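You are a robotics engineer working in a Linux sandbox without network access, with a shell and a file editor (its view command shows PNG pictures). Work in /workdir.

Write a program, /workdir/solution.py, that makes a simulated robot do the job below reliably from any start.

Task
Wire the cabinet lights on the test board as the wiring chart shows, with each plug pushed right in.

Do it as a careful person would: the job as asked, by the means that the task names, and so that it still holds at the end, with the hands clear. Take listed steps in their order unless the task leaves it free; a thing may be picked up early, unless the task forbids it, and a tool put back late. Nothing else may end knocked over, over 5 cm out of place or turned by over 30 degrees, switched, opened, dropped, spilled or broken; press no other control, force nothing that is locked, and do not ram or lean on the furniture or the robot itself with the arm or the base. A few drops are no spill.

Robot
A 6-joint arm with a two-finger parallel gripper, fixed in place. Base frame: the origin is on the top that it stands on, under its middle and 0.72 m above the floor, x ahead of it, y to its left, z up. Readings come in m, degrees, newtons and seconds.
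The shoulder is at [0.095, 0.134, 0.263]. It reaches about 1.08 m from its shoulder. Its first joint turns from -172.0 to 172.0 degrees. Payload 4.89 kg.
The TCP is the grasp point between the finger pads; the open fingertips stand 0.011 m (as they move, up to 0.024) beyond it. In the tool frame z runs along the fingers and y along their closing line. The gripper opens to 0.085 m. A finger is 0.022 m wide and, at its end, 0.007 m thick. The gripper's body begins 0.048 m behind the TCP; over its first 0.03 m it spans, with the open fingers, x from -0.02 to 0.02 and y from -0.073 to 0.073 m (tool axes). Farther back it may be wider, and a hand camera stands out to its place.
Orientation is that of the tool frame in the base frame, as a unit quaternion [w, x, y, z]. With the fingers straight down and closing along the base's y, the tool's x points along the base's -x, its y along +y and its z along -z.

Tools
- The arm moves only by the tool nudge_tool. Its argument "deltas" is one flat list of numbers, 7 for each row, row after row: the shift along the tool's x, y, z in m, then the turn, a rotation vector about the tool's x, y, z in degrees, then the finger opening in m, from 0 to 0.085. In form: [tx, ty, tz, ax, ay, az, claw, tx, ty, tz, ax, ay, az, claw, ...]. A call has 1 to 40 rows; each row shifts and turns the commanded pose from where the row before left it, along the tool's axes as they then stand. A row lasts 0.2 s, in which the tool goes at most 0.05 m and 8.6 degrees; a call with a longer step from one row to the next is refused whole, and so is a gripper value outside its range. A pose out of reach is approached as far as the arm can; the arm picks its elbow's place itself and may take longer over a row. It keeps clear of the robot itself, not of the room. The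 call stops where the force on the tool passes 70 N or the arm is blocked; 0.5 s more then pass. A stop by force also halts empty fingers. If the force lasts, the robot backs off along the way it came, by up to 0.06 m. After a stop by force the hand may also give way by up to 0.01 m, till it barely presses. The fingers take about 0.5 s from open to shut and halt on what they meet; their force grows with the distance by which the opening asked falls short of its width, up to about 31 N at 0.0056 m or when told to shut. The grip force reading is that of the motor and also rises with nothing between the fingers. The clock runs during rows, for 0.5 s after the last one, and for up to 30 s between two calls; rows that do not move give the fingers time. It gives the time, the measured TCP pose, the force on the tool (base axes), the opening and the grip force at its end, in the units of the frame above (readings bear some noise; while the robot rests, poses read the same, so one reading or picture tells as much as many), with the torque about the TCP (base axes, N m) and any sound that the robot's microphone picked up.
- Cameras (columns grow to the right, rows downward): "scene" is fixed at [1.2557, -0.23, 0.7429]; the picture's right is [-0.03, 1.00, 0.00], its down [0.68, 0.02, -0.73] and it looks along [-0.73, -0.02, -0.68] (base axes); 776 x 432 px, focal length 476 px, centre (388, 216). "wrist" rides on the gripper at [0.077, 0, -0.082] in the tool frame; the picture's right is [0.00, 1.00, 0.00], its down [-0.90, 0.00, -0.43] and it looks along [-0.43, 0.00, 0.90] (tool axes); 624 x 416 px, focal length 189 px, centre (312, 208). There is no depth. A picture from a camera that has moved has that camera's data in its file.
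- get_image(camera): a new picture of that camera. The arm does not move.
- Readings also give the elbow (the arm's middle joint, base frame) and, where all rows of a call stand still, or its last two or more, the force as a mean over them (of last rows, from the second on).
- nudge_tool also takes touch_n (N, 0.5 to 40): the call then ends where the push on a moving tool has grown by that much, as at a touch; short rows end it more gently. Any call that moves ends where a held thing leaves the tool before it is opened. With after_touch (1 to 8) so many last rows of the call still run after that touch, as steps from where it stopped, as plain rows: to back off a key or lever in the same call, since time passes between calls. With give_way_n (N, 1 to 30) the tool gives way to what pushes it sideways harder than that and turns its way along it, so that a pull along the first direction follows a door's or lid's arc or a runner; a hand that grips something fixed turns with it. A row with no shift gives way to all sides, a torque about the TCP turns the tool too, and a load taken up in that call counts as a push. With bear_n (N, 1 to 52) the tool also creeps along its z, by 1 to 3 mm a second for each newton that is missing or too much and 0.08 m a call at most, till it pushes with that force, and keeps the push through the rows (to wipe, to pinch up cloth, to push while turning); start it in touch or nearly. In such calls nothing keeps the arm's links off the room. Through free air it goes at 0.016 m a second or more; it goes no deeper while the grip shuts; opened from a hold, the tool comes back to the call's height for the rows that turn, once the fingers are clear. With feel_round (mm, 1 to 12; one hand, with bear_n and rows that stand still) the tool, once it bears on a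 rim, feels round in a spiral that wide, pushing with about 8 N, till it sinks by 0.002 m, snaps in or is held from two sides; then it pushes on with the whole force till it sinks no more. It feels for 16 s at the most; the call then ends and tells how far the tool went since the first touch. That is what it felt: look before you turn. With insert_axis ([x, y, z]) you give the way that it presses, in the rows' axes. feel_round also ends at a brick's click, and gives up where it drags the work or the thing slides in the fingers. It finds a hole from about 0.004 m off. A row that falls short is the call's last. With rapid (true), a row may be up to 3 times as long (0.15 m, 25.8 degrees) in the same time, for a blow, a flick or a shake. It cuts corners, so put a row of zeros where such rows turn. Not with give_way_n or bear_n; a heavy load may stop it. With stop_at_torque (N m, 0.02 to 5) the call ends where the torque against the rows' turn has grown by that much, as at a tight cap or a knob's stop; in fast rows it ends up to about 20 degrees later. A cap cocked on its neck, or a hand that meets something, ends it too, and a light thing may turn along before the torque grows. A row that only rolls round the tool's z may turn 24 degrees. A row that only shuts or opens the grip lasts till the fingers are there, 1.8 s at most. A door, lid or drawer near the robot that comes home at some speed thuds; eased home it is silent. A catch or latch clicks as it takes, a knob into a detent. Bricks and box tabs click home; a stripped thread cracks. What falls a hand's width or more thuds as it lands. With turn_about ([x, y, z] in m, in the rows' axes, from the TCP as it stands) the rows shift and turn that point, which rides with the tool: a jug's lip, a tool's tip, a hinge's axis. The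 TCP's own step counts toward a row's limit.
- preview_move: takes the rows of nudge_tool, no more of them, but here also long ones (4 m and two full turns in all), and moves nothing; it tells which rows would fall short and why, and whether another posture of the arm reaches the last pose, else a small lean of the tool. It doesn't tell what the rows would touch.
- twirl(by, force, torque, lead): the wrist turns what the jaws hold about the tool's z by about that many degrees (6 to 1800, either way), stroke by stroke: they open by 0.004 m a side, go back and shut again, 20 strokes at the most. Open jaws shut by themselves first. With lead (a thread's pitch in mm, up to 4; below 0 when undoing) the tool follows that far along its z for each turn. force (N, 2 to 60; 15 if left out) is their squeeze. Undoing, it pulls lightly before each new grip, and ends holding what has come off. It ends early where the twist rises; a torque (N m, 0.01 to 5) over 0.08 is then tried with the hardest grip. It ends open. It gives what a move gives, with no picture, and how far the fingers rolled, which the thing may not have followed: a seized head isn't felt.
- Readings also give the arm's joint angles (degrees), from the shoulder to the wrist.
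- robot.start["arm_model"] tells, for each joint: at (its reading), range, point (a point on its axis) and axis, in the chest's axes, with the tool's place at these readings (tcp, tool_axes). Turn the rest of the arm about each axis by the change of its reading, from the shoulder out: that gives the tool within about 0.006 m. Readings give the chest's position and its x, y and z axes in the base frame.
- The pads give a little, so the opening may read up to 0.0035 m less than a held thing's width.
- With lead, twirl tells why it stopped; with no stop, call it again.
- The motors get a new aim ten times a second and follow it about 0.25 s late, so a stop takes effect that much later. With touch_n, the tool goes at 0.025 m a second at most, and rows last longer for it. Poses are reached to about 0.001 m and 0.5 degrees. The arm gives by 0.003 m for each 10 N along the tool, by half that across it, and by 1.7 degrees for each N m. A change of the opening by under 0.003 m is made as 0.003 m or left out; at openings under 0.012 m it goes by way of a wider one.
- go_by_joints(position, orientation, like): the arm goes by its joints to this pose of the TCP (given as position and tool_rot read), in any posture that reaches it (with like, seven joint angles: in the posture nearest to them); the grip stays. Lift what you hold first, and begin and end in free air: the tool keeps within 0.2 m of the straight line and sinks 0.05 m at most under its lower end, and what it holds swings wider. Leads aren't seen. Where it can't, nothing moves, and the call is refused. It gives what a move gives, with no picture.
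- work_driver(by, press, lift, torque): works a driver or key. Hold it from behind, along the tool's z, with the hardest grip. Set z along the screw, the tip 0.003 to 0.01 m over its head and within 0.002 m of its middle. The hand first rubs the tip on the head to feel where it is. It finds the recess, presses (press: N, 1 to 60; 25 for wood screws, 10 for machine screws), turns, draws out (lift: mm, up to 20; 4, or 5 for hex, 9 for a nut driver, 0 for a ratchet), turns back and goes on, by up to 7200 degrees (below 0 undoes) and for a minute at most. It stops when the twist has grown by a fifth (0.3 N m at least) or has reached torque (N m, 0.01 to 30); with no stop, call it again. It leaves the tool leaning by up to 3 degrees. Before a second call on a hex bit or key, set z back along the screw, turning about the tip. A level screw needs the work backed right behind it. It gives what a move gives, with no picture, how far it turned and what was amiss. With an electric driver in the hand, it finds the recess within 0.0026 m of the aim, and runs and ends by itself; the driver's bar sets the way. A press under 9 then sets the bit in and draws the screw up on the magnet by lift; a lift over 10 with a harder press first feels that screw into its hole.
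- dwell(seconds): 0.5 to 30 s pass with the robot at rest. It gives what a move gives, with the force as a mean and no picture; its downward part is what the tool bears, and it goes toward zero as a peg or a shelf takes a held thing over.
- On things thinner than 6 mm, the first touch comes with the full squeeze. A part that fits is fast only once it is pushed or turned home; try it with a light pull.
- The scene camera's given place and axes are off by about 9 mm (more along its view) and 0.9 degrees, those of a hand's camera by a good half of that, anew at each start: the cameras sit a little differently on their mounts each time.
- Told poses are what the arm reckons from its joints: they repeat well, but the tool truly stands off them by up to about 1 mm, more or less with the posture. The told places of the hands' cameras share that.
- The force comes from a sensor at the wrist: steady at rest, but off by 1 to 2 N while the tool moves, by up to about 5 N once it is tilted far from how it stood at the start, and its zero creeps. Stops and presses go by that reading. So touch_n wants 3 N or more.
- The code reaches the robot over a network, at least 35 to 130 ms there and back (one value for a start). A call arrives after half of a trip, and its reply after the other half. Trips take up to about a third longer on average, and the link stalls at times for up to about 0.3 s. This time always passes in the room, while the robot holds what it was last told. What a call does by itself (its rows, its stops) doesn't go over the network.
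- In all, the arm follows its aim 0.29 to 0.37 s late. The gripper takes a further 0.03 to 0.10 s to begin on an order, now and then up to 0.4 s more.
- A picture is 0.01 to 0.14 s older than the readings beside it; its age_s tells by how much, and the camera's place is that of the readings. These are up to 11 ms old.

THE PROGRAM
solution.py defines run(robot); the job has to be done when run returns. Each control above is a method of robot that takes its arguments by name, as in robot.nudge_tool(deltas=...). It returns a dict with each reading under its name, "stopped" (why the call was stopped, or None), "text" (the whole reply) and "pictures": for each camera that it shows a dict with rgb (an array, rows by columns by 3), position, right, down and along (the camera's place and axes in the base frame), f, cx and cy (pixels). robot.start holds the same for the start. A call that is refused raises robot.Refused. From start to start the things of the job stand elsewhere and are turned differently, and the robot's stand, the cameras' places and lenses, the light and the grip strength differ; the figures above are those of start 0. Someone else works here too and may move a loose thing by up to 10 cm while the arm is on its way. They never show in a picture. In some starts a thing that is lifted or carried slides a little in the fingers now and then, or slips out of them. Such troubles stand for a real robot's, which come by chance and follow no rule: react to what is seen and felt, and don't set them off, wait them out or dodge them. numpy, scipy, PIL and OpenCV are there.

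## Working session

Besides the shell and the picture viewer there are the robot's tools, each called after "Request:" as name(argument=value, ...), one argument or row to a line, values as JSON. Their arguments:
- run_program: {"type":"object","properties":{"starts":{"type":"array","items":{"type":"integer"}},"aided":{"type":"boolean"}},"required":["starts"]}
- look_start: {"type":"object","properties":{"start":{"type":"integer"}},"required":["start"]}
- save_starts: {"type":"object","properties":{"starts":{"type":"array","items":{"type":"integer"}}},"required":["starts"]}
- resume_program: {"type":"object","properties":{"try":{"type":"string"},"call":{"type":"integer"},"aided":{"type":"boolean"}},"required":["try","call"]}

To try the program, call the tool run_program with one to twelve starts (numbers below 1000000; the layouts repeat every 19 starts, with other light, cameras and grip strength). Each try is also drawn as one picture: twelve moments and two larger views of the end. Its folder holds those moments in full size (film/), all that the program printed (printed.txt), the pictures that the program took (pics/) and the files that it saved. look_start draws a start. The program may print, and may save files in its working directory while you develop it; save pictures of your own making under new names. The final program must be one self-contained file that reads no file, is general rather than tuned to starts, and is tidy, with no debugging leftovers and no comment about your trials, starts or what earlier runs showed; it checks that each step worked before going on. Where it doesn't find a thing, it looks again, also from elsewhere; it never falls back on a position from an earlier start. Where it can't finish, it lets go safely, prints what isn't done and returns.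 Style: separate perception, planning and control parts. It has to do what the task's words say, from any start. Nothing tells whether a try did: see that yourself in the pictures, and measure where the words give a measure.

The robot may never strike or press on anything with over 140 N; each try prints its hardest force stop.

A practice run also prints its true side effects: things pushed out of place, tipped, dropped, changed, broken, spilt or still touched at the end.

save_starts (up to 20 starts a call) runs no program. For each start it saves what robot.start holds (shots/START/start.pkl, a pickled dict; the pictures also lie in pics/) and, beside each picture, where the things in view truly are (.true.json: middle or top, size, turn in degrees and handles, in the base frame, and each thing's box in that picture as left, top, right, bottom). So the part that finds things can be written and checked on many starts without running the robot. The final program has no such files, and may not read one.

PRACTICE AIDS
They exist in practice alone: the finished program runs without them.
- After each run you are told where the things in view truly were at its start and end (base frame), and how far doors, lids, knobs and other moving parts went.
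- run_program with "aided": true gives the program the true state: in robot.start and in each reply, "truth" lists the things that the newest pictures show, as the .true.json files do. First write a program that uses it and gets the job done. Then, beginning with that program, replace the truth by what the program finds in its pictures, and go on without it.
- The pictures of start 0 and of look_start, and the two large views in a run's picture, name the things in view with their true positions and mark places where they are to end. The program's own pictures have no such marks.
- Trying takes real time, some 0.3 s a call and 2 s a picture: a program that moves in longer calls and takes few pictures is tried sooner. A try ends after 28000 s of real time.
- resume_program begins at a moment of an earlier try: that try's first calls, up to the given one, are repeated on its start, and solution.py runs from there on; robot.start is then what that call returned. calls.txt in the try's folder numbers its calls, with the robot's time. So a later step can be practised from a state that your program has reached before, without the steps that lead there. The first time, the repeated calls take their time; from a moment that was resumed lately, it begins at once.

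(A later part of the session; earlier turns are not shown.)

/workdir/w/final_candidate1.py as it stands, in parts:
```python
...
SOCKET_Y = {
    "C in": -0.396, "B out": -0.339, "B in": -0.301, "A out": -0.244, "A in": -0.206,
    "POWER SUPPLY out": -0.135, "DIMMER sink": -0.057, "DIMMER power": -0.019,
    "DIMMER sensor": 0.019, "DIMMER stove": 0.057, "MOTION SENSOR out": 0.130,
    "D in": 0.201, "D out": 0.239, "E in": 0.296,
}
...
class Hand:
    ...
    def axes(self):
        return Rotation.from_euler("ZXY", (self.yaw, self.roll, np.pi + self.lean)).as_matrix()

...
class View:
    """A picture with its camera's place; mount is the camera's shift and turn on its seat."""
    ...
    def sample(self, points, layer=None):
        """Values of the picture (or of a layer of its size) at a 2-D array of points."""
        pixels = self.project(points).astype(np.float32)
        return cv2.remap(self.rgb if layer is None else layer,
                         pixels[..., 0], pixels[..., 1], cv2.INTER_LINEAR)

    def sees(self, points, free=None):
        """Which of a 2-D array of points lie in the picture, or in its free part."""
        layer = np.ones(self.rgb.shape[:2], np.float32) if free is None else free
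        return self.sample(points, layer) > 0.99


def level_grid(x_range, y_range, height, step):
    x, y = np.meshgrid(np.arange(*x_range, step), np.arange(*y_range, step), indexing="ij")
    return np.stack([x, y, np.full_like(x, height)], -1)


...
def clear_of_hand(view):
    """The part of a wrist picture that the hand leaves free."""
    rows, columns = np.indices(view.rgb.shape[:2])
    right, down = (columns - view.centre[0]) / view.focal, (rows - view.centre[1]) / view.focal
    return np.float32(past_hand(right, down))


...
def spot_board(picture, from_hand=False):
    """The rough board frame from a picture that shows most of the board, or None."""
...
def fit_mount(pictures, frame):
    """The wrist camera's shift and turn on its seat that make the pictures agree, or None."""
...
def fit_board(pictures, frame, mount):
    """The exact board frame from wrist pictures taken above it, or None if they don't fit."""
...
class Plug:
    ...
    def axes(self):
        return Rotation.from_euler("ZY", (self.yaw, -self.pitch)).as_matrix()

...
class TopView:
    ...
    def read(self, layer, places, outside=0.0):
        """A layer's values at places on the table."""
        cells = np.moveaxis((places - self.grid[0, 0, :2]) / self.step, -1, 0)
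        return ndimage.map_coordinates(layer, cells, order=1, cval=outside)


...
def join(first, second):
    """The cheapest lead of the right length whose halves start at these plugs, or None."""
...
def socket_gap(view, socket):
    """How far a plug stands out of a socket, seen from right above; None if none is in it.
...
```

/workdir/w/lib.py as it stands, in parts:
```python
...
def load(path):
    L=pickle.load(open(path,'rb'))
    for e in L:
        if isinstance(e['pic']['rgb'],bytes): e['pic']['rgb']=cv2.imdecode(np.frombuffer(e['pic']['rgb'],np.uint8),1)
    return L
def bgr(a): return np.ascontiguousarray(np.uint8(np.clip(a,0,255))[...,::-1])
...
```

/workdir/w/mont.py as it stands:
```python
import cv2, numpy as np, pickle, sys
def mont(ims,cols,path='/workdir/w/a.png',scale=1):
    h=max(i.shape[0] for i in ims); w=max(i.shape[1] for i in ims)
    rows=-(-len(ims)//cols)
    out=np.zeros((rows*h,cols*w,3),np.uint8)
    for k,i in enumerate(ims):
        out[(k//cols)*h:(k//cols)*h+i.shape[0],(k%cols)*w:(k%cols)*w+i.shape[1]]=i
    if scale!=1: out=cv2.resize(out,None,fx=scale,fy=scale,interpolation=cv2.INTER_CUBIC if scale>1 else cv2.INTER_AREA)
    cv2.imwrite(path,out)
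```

Request:
run_program(
  starts=[116,102,103,129,114],
)

```text
start 116: the simulator could not run this start; take another

start 102: the program ran to its end; ended at 670 s after 432 calls; force stops 0; side effects: none; picture: runs/026_start102/film.png
truly, at the start (base frame, m): white lead middle [0.462, 0.179, 0.002]; white plug middle [0.367, 0.173, 0.006], turned 75.0 degrees; white plug middle [0.383, 0.231, 0.006], turned 75.0 degrees; white lead middle [0.486, 0.431, 0.003]; white plug middle [0.415, 0.369, 0.007], turned 112.0 degrees; white plug middle [0.391, 0.424, 0.006], turned 112.0 degrees; white lead middle [0.393, 0.37, 0.002]; white plug middle [0.301, 0.349, 0.006], turned 84.0 degrees; white plug middle [0.307, 0.409, 0.006], turned 84.0 degrees; black lead middle [0.426, 0.494, 0.002]; black plug middle [0.331, 0.493, 0.006], turned 72.0 degrees; black plug middle [0.349, 0.55, 0.006], turned 72.0 degrees; blue lead middle [0.399, 0.732, 0.002]; blue plug middle [0.341, 0.657, 0.006], turned 119.0 degrees; blue plug middle [0.303, 0.705, 0.006], turned 125.0 degrees; white lead middle [0.424, 0.752, 0.004]
truly, at the end (base frame, m): white lead middle [0.342, 0.218, 0.014]; white plug middle [0.253, 0.189, 0.027], turned 90.0 degrees; white plug middle [0.253, 0.246, 0.027], turned 90.0 degrees; white lead middle [0.338, 0.455, 0.015]; white plug middle [0.253, 0.379, 0.026], turned 90.0 degrees; white plug middle [0.253, 0.528, 0.026], turned 90.0 degrees; white lead middle [0.342, 0.315, 0.014]; white plug middle [0.253, 0.284, 0.026], turned 90.0 degrees; white plug middle [0.253, 0.341, 0.026], turned 90.0 degrees; black lead middle [0.34, 0.508, 0.013]; black plug middle [0.253, 0.45, 0.026], turned 90.0 degrees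; black plug middle [0.253, 0.566, 0.026], turned 90.0 degrees; blue lead middle [0.341, 0.659, 0.013]; blue plug middle [0.251, 0.604, 0.026], turned 90.0 degrees; blue plug middle [0.251, 0.715, 0.026], turned 90.0 degrees; white lead middle [0.338, 0.713, 0.016]
All leads are plugged in as the chart shows.

start 103: the program ran to its end; ended at 647 s after 417 calls; force stops 0; side effects: none; picture: runs/026_start103/film.png
truly, at the start (base frame, m): white lead middle [0.459, 0.245, 0.002]; white plug middle [0.392, 0.177, 0.006], turned 117.0 degrees; white plug middle [0.365, 0.23, 0.006], turned 117.0 degrees; white lead middle [0.415, 0.35, 0.002]; white plug middle [0.349, 0.282, 0.006], turned 118.0 degrees; white plug middle [0.321, 0.335, 0.006], turned 118.0 degrees; white lead middle [0.445, 0.415, 0.004]; white plug middle [0.352, 0.432, 0.006], turned 59.0 degrees; white plug middle [0.38, 0.486, 0.006], turned 61.0 degrees; black lead middle [0.421, 0.559, 0.002]; black plug middle [0.327, 0.542, 0.006], turned 82.0 degrees; black plug middle [0.336, 0.602, 0.006], turned 82.0 degrees; blue lead middle [0.424, 0.655, 0.002]; blue plug middle [0.327, 0.656, 0.006], turned 72.0 degrees; blue plug middle [0.346, 0.713, 0.006], turned 72.0 degrees; white lead middle [0.498, 0.694, 0.003]
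truly, at the end (base frame, m): white lead middle [0.342, 0.218, 0.014]; white plug middle [0.253, 0.189, 0.027], turned 90.0 degrees; white plug middle [0.253, 0.246, 0.026], turned 90.0 degrees; white lead middle [0.342, 0.313, 0.014]; white plug middle [0.253, 0.284, 0.027], turned 90.0 degrees; white plug middle [0.253, 0.341, 0.026], turned 90.0 degrees; white lead middle [0.337, 0.453, 0.013]; white plug middle [0.253, 0.379, 0.026], turned 90.0 degrees; white plug middle [0.253, 0.528, 0.026], turned 90.0 degrees; black lead middle [0.34, 0.507, 0.014]; black plug middle [0.253, 0.45, 0.027], turned 90.0 degrees; black plug middle [0.253, 0.566, 0.027], turned 90.0 degrees; blue lead middle [0.341, 0.66, 0.013]; blue plug middle [0.251, 0.604, 0.026], turned 90.0 degrees; blue plug middle [0.251, 0.715, 0.026], turned 90.0 degrees; white lead middle [0.338, 0.716, 0.016]
All leads are plugged in as the chart shows.

start 129: the program ran to its end; ended at 654 s after 431 calls; force stops 0; side effects: none; picture: runs/026_start129/film.png
truly, at the start (base frame, m): white lead middle [0.39, 0.206, 0.002]; white plug middle [0.32, 0.143, 0.006], turned 113.0 degrees; white plug middle [0.296, 0.198, 0.006], turned 113.0 degrees; white lead middle [0.434, 0.327, 0.002]; white plug middle [0.349, 0.284, 0.006], turned 98.0 degrees; white plug middle [0.341, 0.344, 0.006], turned 98.0 degrees; white lead middle [0.438, 0.503, 0.003]; white plug middle [0.383, 0.423, 0.006], turned 126.0 degrees; white plug middle [0.35, 0.474, 0.007], turned 129.0 degrees; black lead middle [0.414, 0.553, 0.003]; black plug middle [0.325, 0.516, 0.006], turned 95.0 degrees; black plug middle [0.322, 0.576, 0.006], turned 93.0 degrees; blue lead middle [0.429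, 0.736, 0.002]; blue plug middle [0.359, 0.668, 0.006], turned 116.0 degrees; blue plug middle [0.333, 0.722, 0.006], turned 116.0 degrees; white lead middle [0.452, 0.812, 0.004]
truly, at the end (base frame, m): white lead middle [0.342, 0.218, 0.014]; white plug middle [0.253, 0.189, 0.027], turned 90.0 degrees; white plug middle [0.253, 0.246, 0.026], turned 90.0 degrees; white lead middle [0.342, 0.312, 0.014]; white plug middle [0.253, 0.284, 0.026], turned 90.0 degrees; white plug middle [0.253, 0.341, 0.026], turned 90.0 degrees; white lead middle [0.337, 0.455, 0.014]; white plug middle [0.253, 0.379, 0.026], turned 90.0 degrees; white plug middle [0.253, 0.528, 0.027], turned 90.0 degrees; black lead middle [0.31, 0.527, 0.054]; black plug middle [0.253, 0.45, 0.026], turned 91.0 degrees; black plug middle [0.253, 0.566, 0.026], turned 90.0 degrees; blue lead middle [0.341, 0.659, 0.013]; blue plug middle [0.251, 0.604, 0.026], turned 90.0 degrees; blue plug middle [0.251, 0.715, 0.026], turned 90.0 degrees; white lead middle [0.338, 0.713, 0.015]
All leads are plugged in as the chart shows.

start 114: the program ran to its end; ended at 748 s after 449 calls; force stops 0; side effects: none; picture: runs/026_start114/film.png
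truly, at the start (base frame, m): white lead middle [0.883, -0.418, 0.002]; white plug middle [0.812, -0.481, 0.006], turned 114.0 degrees; white plug middle [0.788, -0.426, 0.006], turned 114.0 degrees; white lead middle [0.784, -0.46, 0.008]; white plug middle [0.703, -0.507, 0.006], turned 100.0 degrees; white plug middle [0.693, -0.448, 0.006], turned 100.0 degrees; white lead middle [0.671, -0.339, 0.002]; white plug middle [0.599, -0.401, 0.006], turned 112.0 degrees; white plug middle [0.577, -0.345, 0.006], turned 112.0 degrees; black lead middle [0.548, -0.163, 0.002]; black plug middle [0.558, -0.257, 0.006], turned 168.0 degrees; black plug middle [0.499, -0.245, 0.006], turned 168.0 degrees; blue lead middle [0.461, -0.136, 0.002]; blue plug middle [0.4, -0.212, 0.006], turned 123.0 degrees; blue plug middle [0.368, -0.162, 0.006], turned 123.0 degrees; white lead middle [0.507, -0.04, 0.003]
truly, at the end (base frame, m): white lead middle [0.76, -0.489, 0.014]; white plug middle [0.717, -0.571, 0.026], turned 135.0 degrees; white plug middle [0.677, -0.531, 0.026], turned 135.0 degrees; white lead middle [0.691, -0.421, 0.014]; white plug middle [0.65, -0.504, 0.026], turned 135.0 degrees; white plug middle [0.609, -0.464, 0.026], turned 135.0 degrees; white lead middle [0.59, -0.325, 0.013]; white plug middle [0.583, -0.437, 0.026], turned 135.0 degrees; white plug middle [0.477, -0.332, 0.026], turned 135.0 degrees; black lead middle [0.521, -0.287, 0.056]; black plug middle [0.532, -0.387, 0.026], turned 136.0 degrees; black plug middle [0.45, -0.305, 0.026], turned 135.0 degrees; blue lead middle [0.431, -0.166, 0.013]; blue plug middle [0.422, -0.28, 0.026], turned 135.0 degrees; blue plug middle [0.343, -0.201, 0.026], turned 135.0 degrees; white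 lead middle [0.412, -0.149, 0.013]
All leads are plugged in as the chart shows.
```

```bash
cd /workdir; cat > w/ver.py <<'E'
"""usage: ver.py runs... : re-measures the last look at every socket and draws end views"""
from lib import *
import importlib.util, os
spec=importlib.util.spec_from_file_location('S','/workdir/w/final_candidate1.py'); S=importlib.util.module_from_spec(spec); sys.modules['S']=S; spec.loader.exec_module(S)
def pic(p):
    d=json.load(open(p)); d={k:np.array(v) if isinstance(v,list) else v for k,v in d.items()}
    d['rgb']=cv2.imread(p[:-4]+'png')[...,::-1].copy(); return d
rows=[]
for r in sys.argv[1:]:
    P=[pic(p) for p in sorted(glob.glob(r+'/pics/*wrist.json'),key=lambda p:int(os.path.basename(p).split('_')[0]))][1:]
    fr=S.spot_board(P[0],from_hand=True); m=S.fit_mount(P[1:5],fr); fr=S.fit_board(P[2:5],fr,m)
    last={}; gl=[]; ngap=0; nclose=0
    for p in P[5:]:
        v=S.View(p,fr,m)
        s=min(S.SOCKET_Y,key=lambda s:abs(S.SOCKET_Y[s]-v.place[1]))
        if abs(v.place[0])<0.015 and abs(v.place[2]-0.18)<0.02 and abs(v.place[1]-S.SOCKET_Y[s])<0.012 and v.axes[1,0]>0.85: last[s]=v; ngap+=1
        elif v.place[2]>0.24: gl.append(v)
        else: nclose+=1
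    g={s:S.socket_gap(last[s],s) if s in last else None for s in S.SOCKET_Y}
    print(r,'gap views',ngap,'close',nclose,'glances',len(gl),'gaps mm',' '.join('None' if x is None else '%.1f'%(x*1000) for x in g.values()))
    crops=[]
    for s,y in S.SOCKET_Y.items():
        grid=S.level_grid((-0.008,0.04),(y-0.011,y+0.011),0.032,0.00025); crops.append(bgr(last[s].sample(grid)) if s in last else np.zeros((192,88,3),np.uint8))
    a=np.concatenate([cv2.resize(c,(88,192)) for c in crops],1)
    grid=S.level_grid((-0.06,0.17),(-0.47,0.39),0.01,0.86/a.shape[1])
    vs=[last[s] for s in S.SOCKET_Y if s in last]
    near=np.array([v.sees(grid,S.clear_of_hand(v))/np.linalg.norm(grid-v.place,axis=-1) for v in vs])
    tail=[v for v in gl]
    b=None
    e=gl[-1]
    # the D/E end, from the last glance that covers it
    de=[v for v in gl if v.place[1]>0.1][-1]
    grid=S.level_grid((-0.05,0.15),(0.0,0.36),0.01,0.2/192); b=bgr(de.sample(grid))[:192]
    a=np.concatenate([a,b],1); cv2.putText(a,r.split('start')[1],(2,186),0,0.6,(0,0,255),2); rows.append(a)
cv2.imwrite('w/a.png',np.concatenate(rows))
E
python3 w/ver.py runs/026_start{102,103,129,114}
```

```text
runs/026_start102 gap views 28 close 32 glances 19 gaps mm 0.0 -0.1 -0.3 -0.2 -0.2 0.0 -0.2 -0.0 0.0 -0.3 0.1 -0.2 -0.1 -0.5
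runs/026_start103 gap views 28 close 30 glances 18 gaps mm 0.2 0.1 0.2 0.2 -0.0 0.1 -0.1 0.1 0.4 -0.1 0.1 -0.2 -0.6 -0.3
runs/026_start129 gap views 28 close 32 glances 19 gaps mm -0.5 -0.4 -0.5 -0.2 -0.3 -0.1 -0.4 0.0 -0.2 -0.2 -0.1 -0.0 0.0 -0.4
runs/026_start114 gap views 28 close 34 glances 20 gaps mm -0.1 0.3 0.3 0.1 0.4 0.1 -0.1 -0.1 0.1 0.2 0.1 -0.2 0.3 0.1
```

View /workdir/w/a.png

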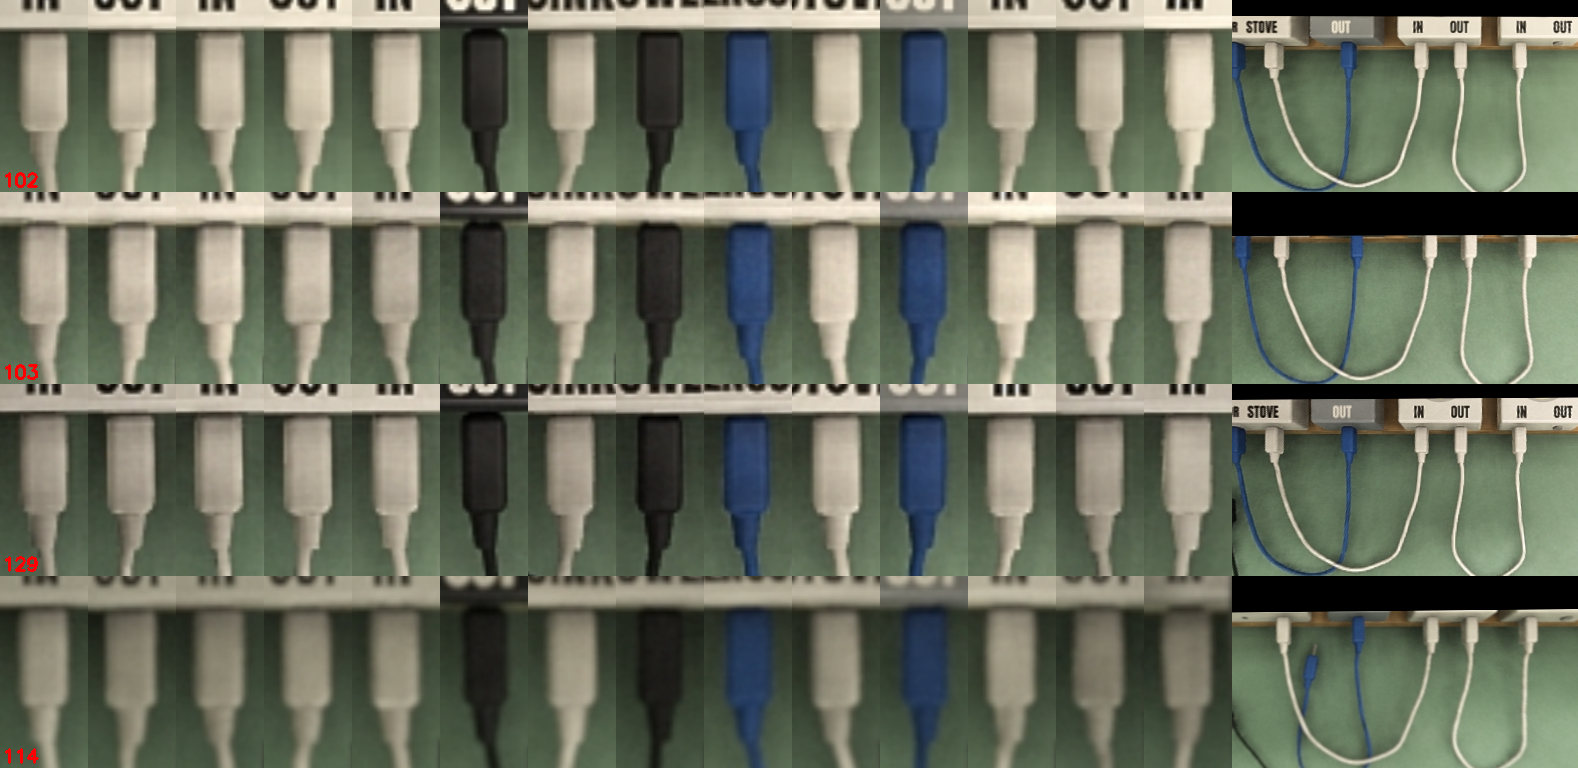

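Request:
run_program(
  starts=[210,211,212,213,214,215],
)

```text
start 210: the program ran to its end; ended at 742 s after 462 calls; force stops 0; side effects: none; picture: runs/027_start210/film.png
truly, at the start (base frame, m): white lead middle [0.446, 0.19, 0.002]; white plug middle [0.352, 0.173, 0.006], turned 82.0 degrees; white plug middle [0.361, 0.232, 0.006], turned 82.0 degrees; white lead middle [0.35, 0.265, 0.002]; white plug middle [0.259, 0.29, 0.006], turned 56.0 degrees; white plug middle [0.292, 0.34, 0.006], turned 56.0 degrees; white lead middle [0.341, 0.418, 0.002]; white plug middle [0.249, 0.394, 0.006], turned 86.0 degrees; white plug middle [0.253, 0.454, 0.006], turned 86.0 degrees; black lead middle [0.349, 0.586, 0.002]; black plug middle [0.273, 0.528, 0.006], turned 109.0 degrees; black plug middle [0.254, 0.585, 0.006], turned 109.0 degrees; blue lead middle [0.394, 0.639, 0.004]; blue plug middle [0.298, 0.648, 0.006], turned 65.0 degrees; blue plug middle [0.321, 0.704, 0.006], turned 67.0 degrees; white lead middle [0.401, 0.79, 0.002]
truly, at the end (base frame, m): white lead middle [0.292, 0.211, 0.014]; white plug middle [0.203, 0.189, 0.026], turned 90.0 degrees; white plug middle [0.203, 0.246, 0.026], turned 90.0 degrees; white lead middle [0.293, 0.305, 0.013]; white plug middle [0.203, 0.283, 0.026], turned 87.0 degrees; white plug middle [0.203, 0.34, 0.026], turned 88.0 degrees; white lead middle [0.287, 0.452, 0.013]; white plug middle [0.203, 0.379, 0.026], turned 90.0 degrees; white plug middle [0.203, 0.527, 0.026], turned 88.0 degrees; black lead middle [0.29, 0.508, 0.014]; black plug middle [0.203, 0.45, 0.027], turned 90.0 degrees; black plug middle [0.203, 0.566, 0.026], turned 90.0 degrees; blue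 lead middle [0.291, 0.66, 0.013]; blue plug middle [0.201, 0.604, 0.026], turned 90.0 degrees; blue plug middle [0.201, 0.715, 0.026], turned 90.0 degrees; white lead middle [0.288, 0.714, 0.015]
All leads are plugged in as the chart shows.

start 211: the program ran to its end; ended at 585 s after 393 calls; force stops 0; side effects: none; picture: runs/027_start211/film.png
truly, at the start (base frame, m): white lead middle [0.464, 0.125, 0.002]; white plug middle [0.375, 0.152, 0.006], turned 55.0 degrees; white plug middle [0.408, 0.202, 0.006], turned 51.0 degrees; white lead middle [0.47, 0.341, 0.002]; white plug middle [0.405, 0.272, 0.006], turned 118.0 degrees; white plug middle [0.377, 0.325, 0.006], turned 118.0 degrees; white lead middle [0.435, 0.446, 0.003]; white plug middle [0.355, 0.395, 0.006], turned 104.0 degrees; white plug middle [0.34, 0.453, 0.007], turned 104.0 degrees; black lead middle [0.417, 0.481, 0.003]; black plug middle [0.321, 0.499, 0.006], turned 61.0 degrees; black plug middle [0.354, 0.548, 0.006], turned 65.0 degrees; blue lead middle [0.456, 0.658, 0.002]; blue plug middle [0.361, 0.639, 0.006], turned 84.0 degrees; blue plug middle [0.368, 0.698, 0.006], turned 84.0 degrees; white lead middle [0.453, 0.773, 0.002]
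truly, at the end (base frame, m): white lead middle [0.342, 0.218, 0.014]; white lead middle [0.342, 0.314, 0.014]; white plug middle [0.253, 0.341, 0.026], turned 90.0 degrees; white lead middle [0.338, 0.453, 0.014]; white plug middle [0.253, 0.379, 0.026], turned 90.0 degrees; white plug middle [0.253, 0.528, 0.027], turned 90.0 degrees; black lead middle [0.34, 0.507, 0.014]; black plug middle [0.253, 0.45, 0.026], turned 90.0 degrees; black plug middle [0.253, 0.566, 0.027], turned 90.0 degrees; blue lead middle [0.341, 0.659, 0.013]; blue plug middle [0.251, 0.604, 0.026], turned 90.0 degrees; blue plug middle [0.251, 0.715, 0.026], turned 90.0 degrees; white lead middle [0.338, 0.713, 0.015]; white plug middle [0.253, 0.642, 0.026], turned 90.0 degrees; white plug middle [0.253, 0.786, 0.026], turned 90.0 degrees; white lead middle [0.342, 0.852, 0.014]
All leads are plugged in as the chart shows.

start 212: the simulator could not run this start; take another

start 213: the program ran to its end; ended at 612 s after 399 calls; force stops 0; side effects: none; picture: runs/027_start213/film.png
truly, at the start (base frame, m): white lead middle [0.406, 0.136, 0.002]; white plug middle [0.311, 0.142, 0.006], turned 68.0 degrees; white plug middle [0.334, 0.198, 0.006], turned 68.0 degrees; white lead middle [0.343, 0.276, 0.002]; white plug middle [0.25, 0.255, 0.006], turned 85.0 degrees; white plug middle [0.256, 0.315, 0.006], turned 85.0 degrees; white lead middle [0.399, 0.405, 0.002]; white plug middle [0.311, 0.369, 0.006], turned 94.0 degrees; white plug middle [0.307, 0.429, 0.006], turned 94.0 degrees; black lead middle [0.375, 0.483, 0.002]; black plug middle [0.28, 0.474, 0.006], turned 77.0 degrees; black plug middle [0.294, 0.532, 0.006],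 turned 77.0 degrees; blue lead middle [0.372, 0.58, 0.002]; blue plug middle [0.274, 0.584, 0.006], turned 69.0 degrees; blue plug middle [0.295, 0.64, 0.006], turned 69.0 degrees; white lead middle [0.363, 0.762, 0.002]
truly, at the end (base frame, m): white lead middle [0.292, 0.167, 0.013]; white lead middle [0.292, 0.264, 0.014]; white plug middle [0.203, 0.234, 0.026], turned 90.0 degrees; white plug middle [0.203, 0.291, 0.026], turned 90.0 degrees; white lead middle [0.287, 0.403, 0.013]; white plug middle [0.203, 0.329, 0.026], turned 90.0 degrees; white plug middle [0.203, 0.478, 0.026], turned 89.0 degrees; black lead middle [0.29, 0.457, 0.014]; black plug middle [0.203, 0.4, 0.026], turned 90.0 degrees; black plug middle [0.203, 0.516, 0.026], turned 90.0 degrees; blue lead middle [0.291, 0.609, 0.013]; blue plug middle [0.201, 0.554, 0.026], turned 90.0 degrees; blue plug middle [0.201, 0.665, 0.026], turned 90.0 degrees; white lead middle [0.288, 0.663, 0.016]; white plug middle [0.203, 0.592, 0.026], turned 90.0 degrees; white plug middle [0.203, 0.736, 0.027], turned 90.0 degrees
All leads are plugged in as the chart shows.

start 214: the program ran to its end; ended at 657 s after 428 calls; force stops 0; side effects: none; picture: runs/027_start214/film.png
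truly, at the start (base frame, m): white lead middle [0.398, 0.162, 0.003]; white plug middle [0.33, 0.094, 0.006], turned 119.0 degrees; white plug middle [0.305, 0.148, 0.006], turned 116.0 degrees; white lead middle [0.374, 0.24, 0.002]; white plug middle [0.281, 0.228, 0.006], turned 81.0 degrees; white plug middle [0.291, 0.287, 0.006], turned 78.0 degrees; white lead middle [0.337, 0.387, 0.002]; white plug middle [0.257, 0.336, 0.006], turned 104.0 degrees; white plug middle [0.243, 0.394, 0.006], turned 104.0 degrees; black lead middle [0.39, 0.487, 0.002]; black plug middle [0.302, 0.451, 0.006], turned 94.0 degrees; black plug middle [0.298, 0.511, 0.006], turned 94.0 degrees; blue lead middle [0.361, 0.643, 0.002]; blue plug middle [0.29, 0.577, 0.006], turned 115.0 degrees; blue plug middle [0.265, 0.631, 0.006], turned 115.0 degrees; white lead middle [0.321, 0.741, 0.002]
truly, at the end (base frame, m): white lead middle [0.269, 0.387, 0.05]; white plug middle [0.203, 0.478, 0.026], turned 89.0 degrees; black lead middle [0.29, 0.458, 0.013]; black plug middle [0.203, 0.516, 0.026], turned 90.0 degrees; blue lead middle [0.291, 0.61, 0.013]; blue plug middle [0.201, 0.554, 0.026], turned 90.0 degrees; blue plug middle [0.201, 0.665, 0.026], turned 90.0 degrees; white lead middle [0.288, 0.663, 0.015]; white plug middle [0.203, 0.592, 0.026], turned 90.0 degrees; white plug middle [0.203, 0.736, 0.026], turned 90.0 degrees; white lead middle [0.292, 0.802, 0.014]; white plug middle [0.203, 0.774, 0.026], turned 90.0 degrees; white plug middle [0.203, 0.831, 0.026], turned 90.0 degrees
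All leads are plugged in as the chart shows.

start 215: the program ran to its end; ended at 578 s after 387 calls; force stops 0; side effects: none; picture: runs/027_start215/film.png
truly, at the start (base frame, m): white lead middle [0.36, 0.129, 0.002]; white plug middle [0.276, 0.084, 0.006], turned 100.0 degrees; white plug middle [0.266, 0.143, 0.006], turned 100.0 degrees; white lead middle [0.442, 0.326, 0.003]; white plug middle [0.349, 0.312, 0.006], turned 79.0 degrees; white plug middle [0.359, 0.371, 0.006], turned 80.0 degrees; white lead middle [0.37, 0.323, 0.002]; white plug middle [0.275, 0.315, 0.006], turned 76.0 degrees; white plug middle [0.29, 0.374, 0.006], turned 76.0 degrees; black lead middle [0.321, 0.472, 0.002]; black plug middle [0.232, 0.439, 0.006], turned 92.0 degrees; black plug middle [0.23, 0.499, 0.006], turned 92.0 degrees; blue lead middle [0.347, 0.625, 0.002]; blue plug middle [0.262, 0.578, 0.006], turned 101.0 degrees; blue plug middle [0.25, 0.636, 0.006], turned 101.0 degrees; white lead middle [0.395, 0.772, 0.002]
truly, at the end (base frame, m): white lead middle [0.292, 0.168, 0.014]; white plug middle [0.203, 0.139, 0.026], turned 90.0 degrees; white plug middle [0.203, 0.196, 0.026], turned 90.0 degrees; white lead middle [0.292, 0.264, 0.014]; white plug middle [0.203, 0.234, 0.027], turned 90.0 degrees; white plug middle [0.203, 0.291, 0.026], turned 90.0 degrees; white lead middle [0.288, 0.403, 0.015]; white plug middle [0.203, 0.329, 0.027], turned 90.0 degrees; white plug middle [0.203, 0.478, 0.026], turned 90.0 degrees; black lead middle [0.29, 0.458, 0.013]; black plug middle [0.203, 0.4, 0.026], turned 90.0 degrees; black plug middle [0.203, 0.516, 0.026], turned 90.0 degrees; blue lead middle [0.291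, 0.609, 0.013]; blue plug middle [0.201, 0.554, 0.026], turned 90.0 degrees; blue plug middle [0.201, 0.665, 0.026], turned 90.0 degrees; white lead middle [0.288, 0.663, 0.015]
All leads are plugged in as the chart shows.
```

```bash
cd /workdir; python3 w/ver.py runs/027_start{210,211,213,214,215}
```

```text
runs/027_start210 gap views 29 close 34 glances 20 gaps mm 0.2 0.1 0.0 -0.2 -0.2 -0.1 -0.0 -0.0 0.1 -0.4 -0.3 -0.2 -0.2 -0.3
runs/027_start211 gap views 28 close 28 glances 17 gaps mm 0.0 -0.2 -0.0 -0.2 0.0 0.1 -0.0 0.0 -0.3 -0.2 0.5 -0.5 -0.2 -0.3
runs/027_start213 gap views 28 close 28 glances 21 gaps mm -0.2 -0.2 -0.2 -0.3 -0.0 -0.4 -0.3 0.0 -0.0 -0.2 -0.2 0.2 -0.2 -0.2
runs/027_start214 gap views 28 close 32 glances 19 gaps mm 0.1 0.0 -0.2 -0.1 -0.2 -0.0 -0.5 -0.1 -0.1 0.0 0.2 -0.4 -0.3 -0.2
runs/027_start215 gap views 28 close 28 glances 17 gaps mm 0.5 0.2 0.5 0.3 0.2 0.4 0.1 -0.1 0.2 0.3 0.3 -0.1 -0.2 -0.0
```

View /workdir/w/a.png

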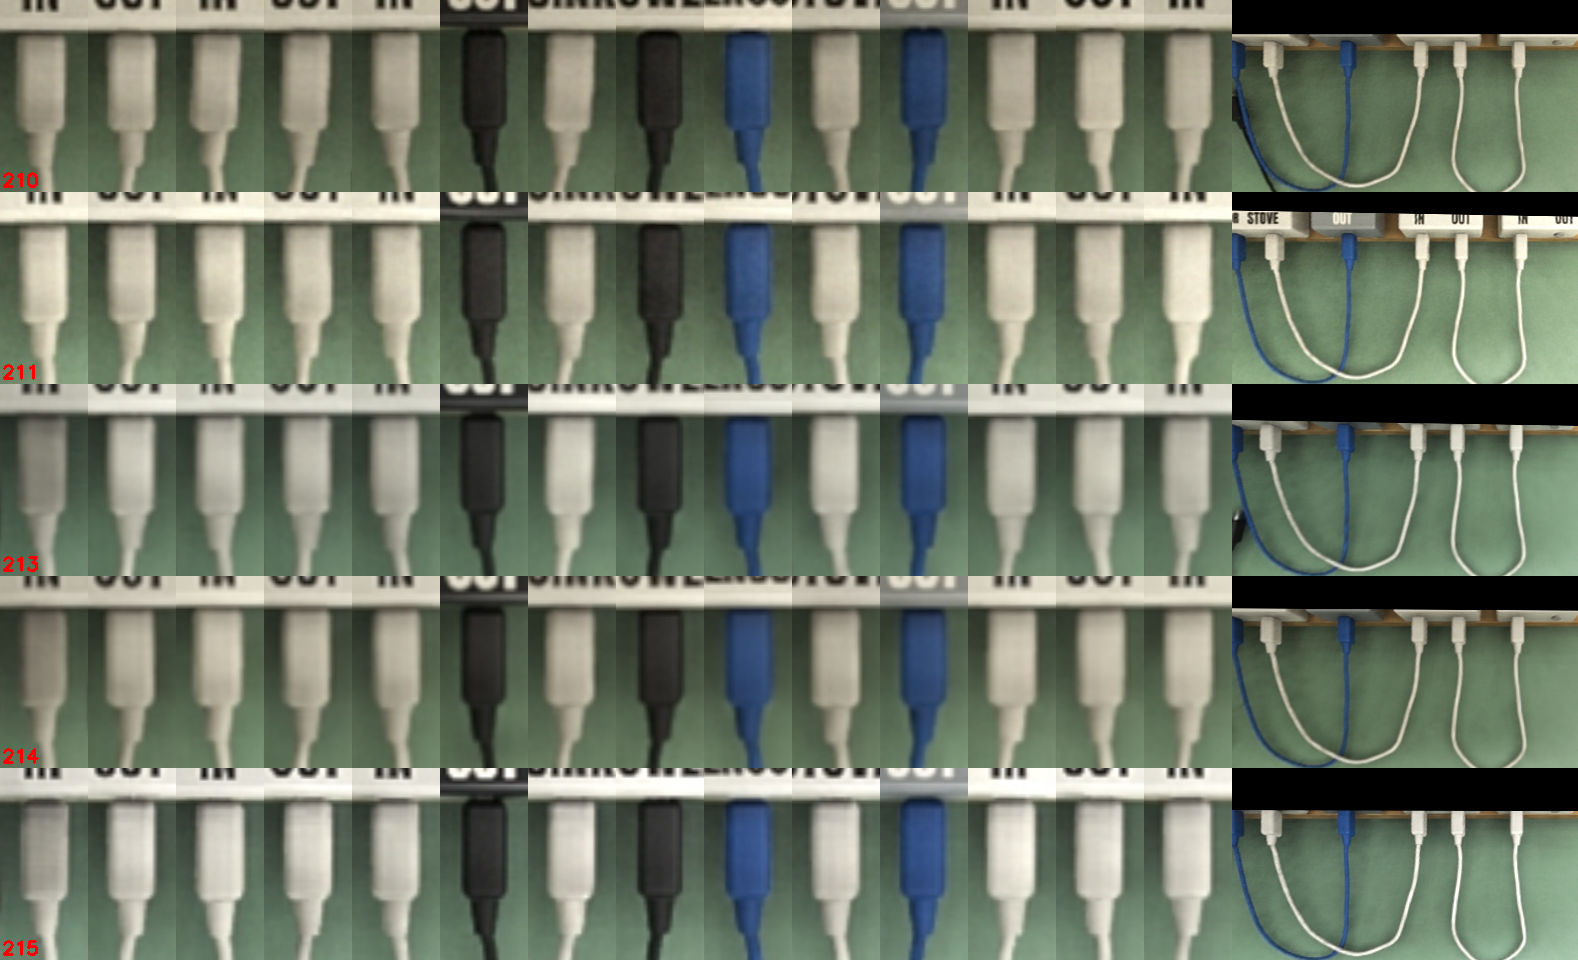

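View /workdir/runs/027_start214/film.png

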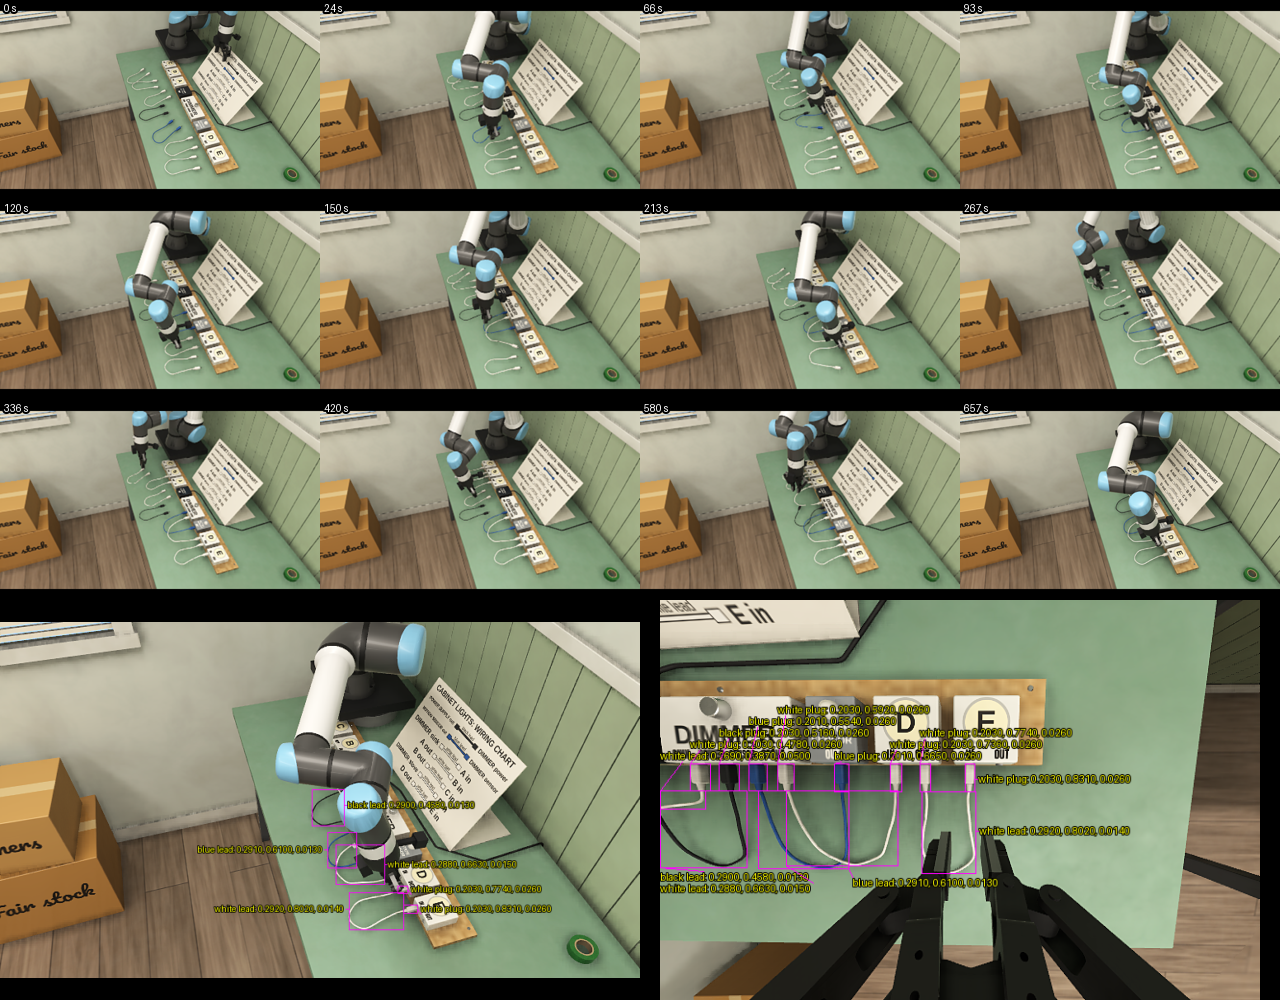

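```bash
cd /workdir; python3 - <<'E'
s=open('w/ver.py').read()
i=s.index("    grid=S.level_grid((-0.06,0.17)"); j=s.index("cv2.imwrite")
s=s[:i]+'''    grid=S.level_grid((-0.03,0.15),(-0.45,0.36),0.012,0.81/a.shape[1]); b=np.zeros(grid.shape,np.uint8)
    for v in gl:
        ok=v.sees(grid,S.clear_of_hand(v))&(abs(grid[...,1]-v.place[1])<0.21); b[ok]=bgr(v.sample(grid))[ok]
    a=np.concatenate([cv2.resize(a,(a.shape[1],110)),cv2.resize(b,(a.shape[1],170))]); cv2.putText(a,r.split('start')[1],(2,270),0,0.6,(0,0,255),2); rows.append(a)
'''+s[j:]
open('w/ver.py','w').write(s)
E
python3 w/ver.py runs/027_start{210,211,213,214,215} >/dev/null
```

```text
(no output)
```

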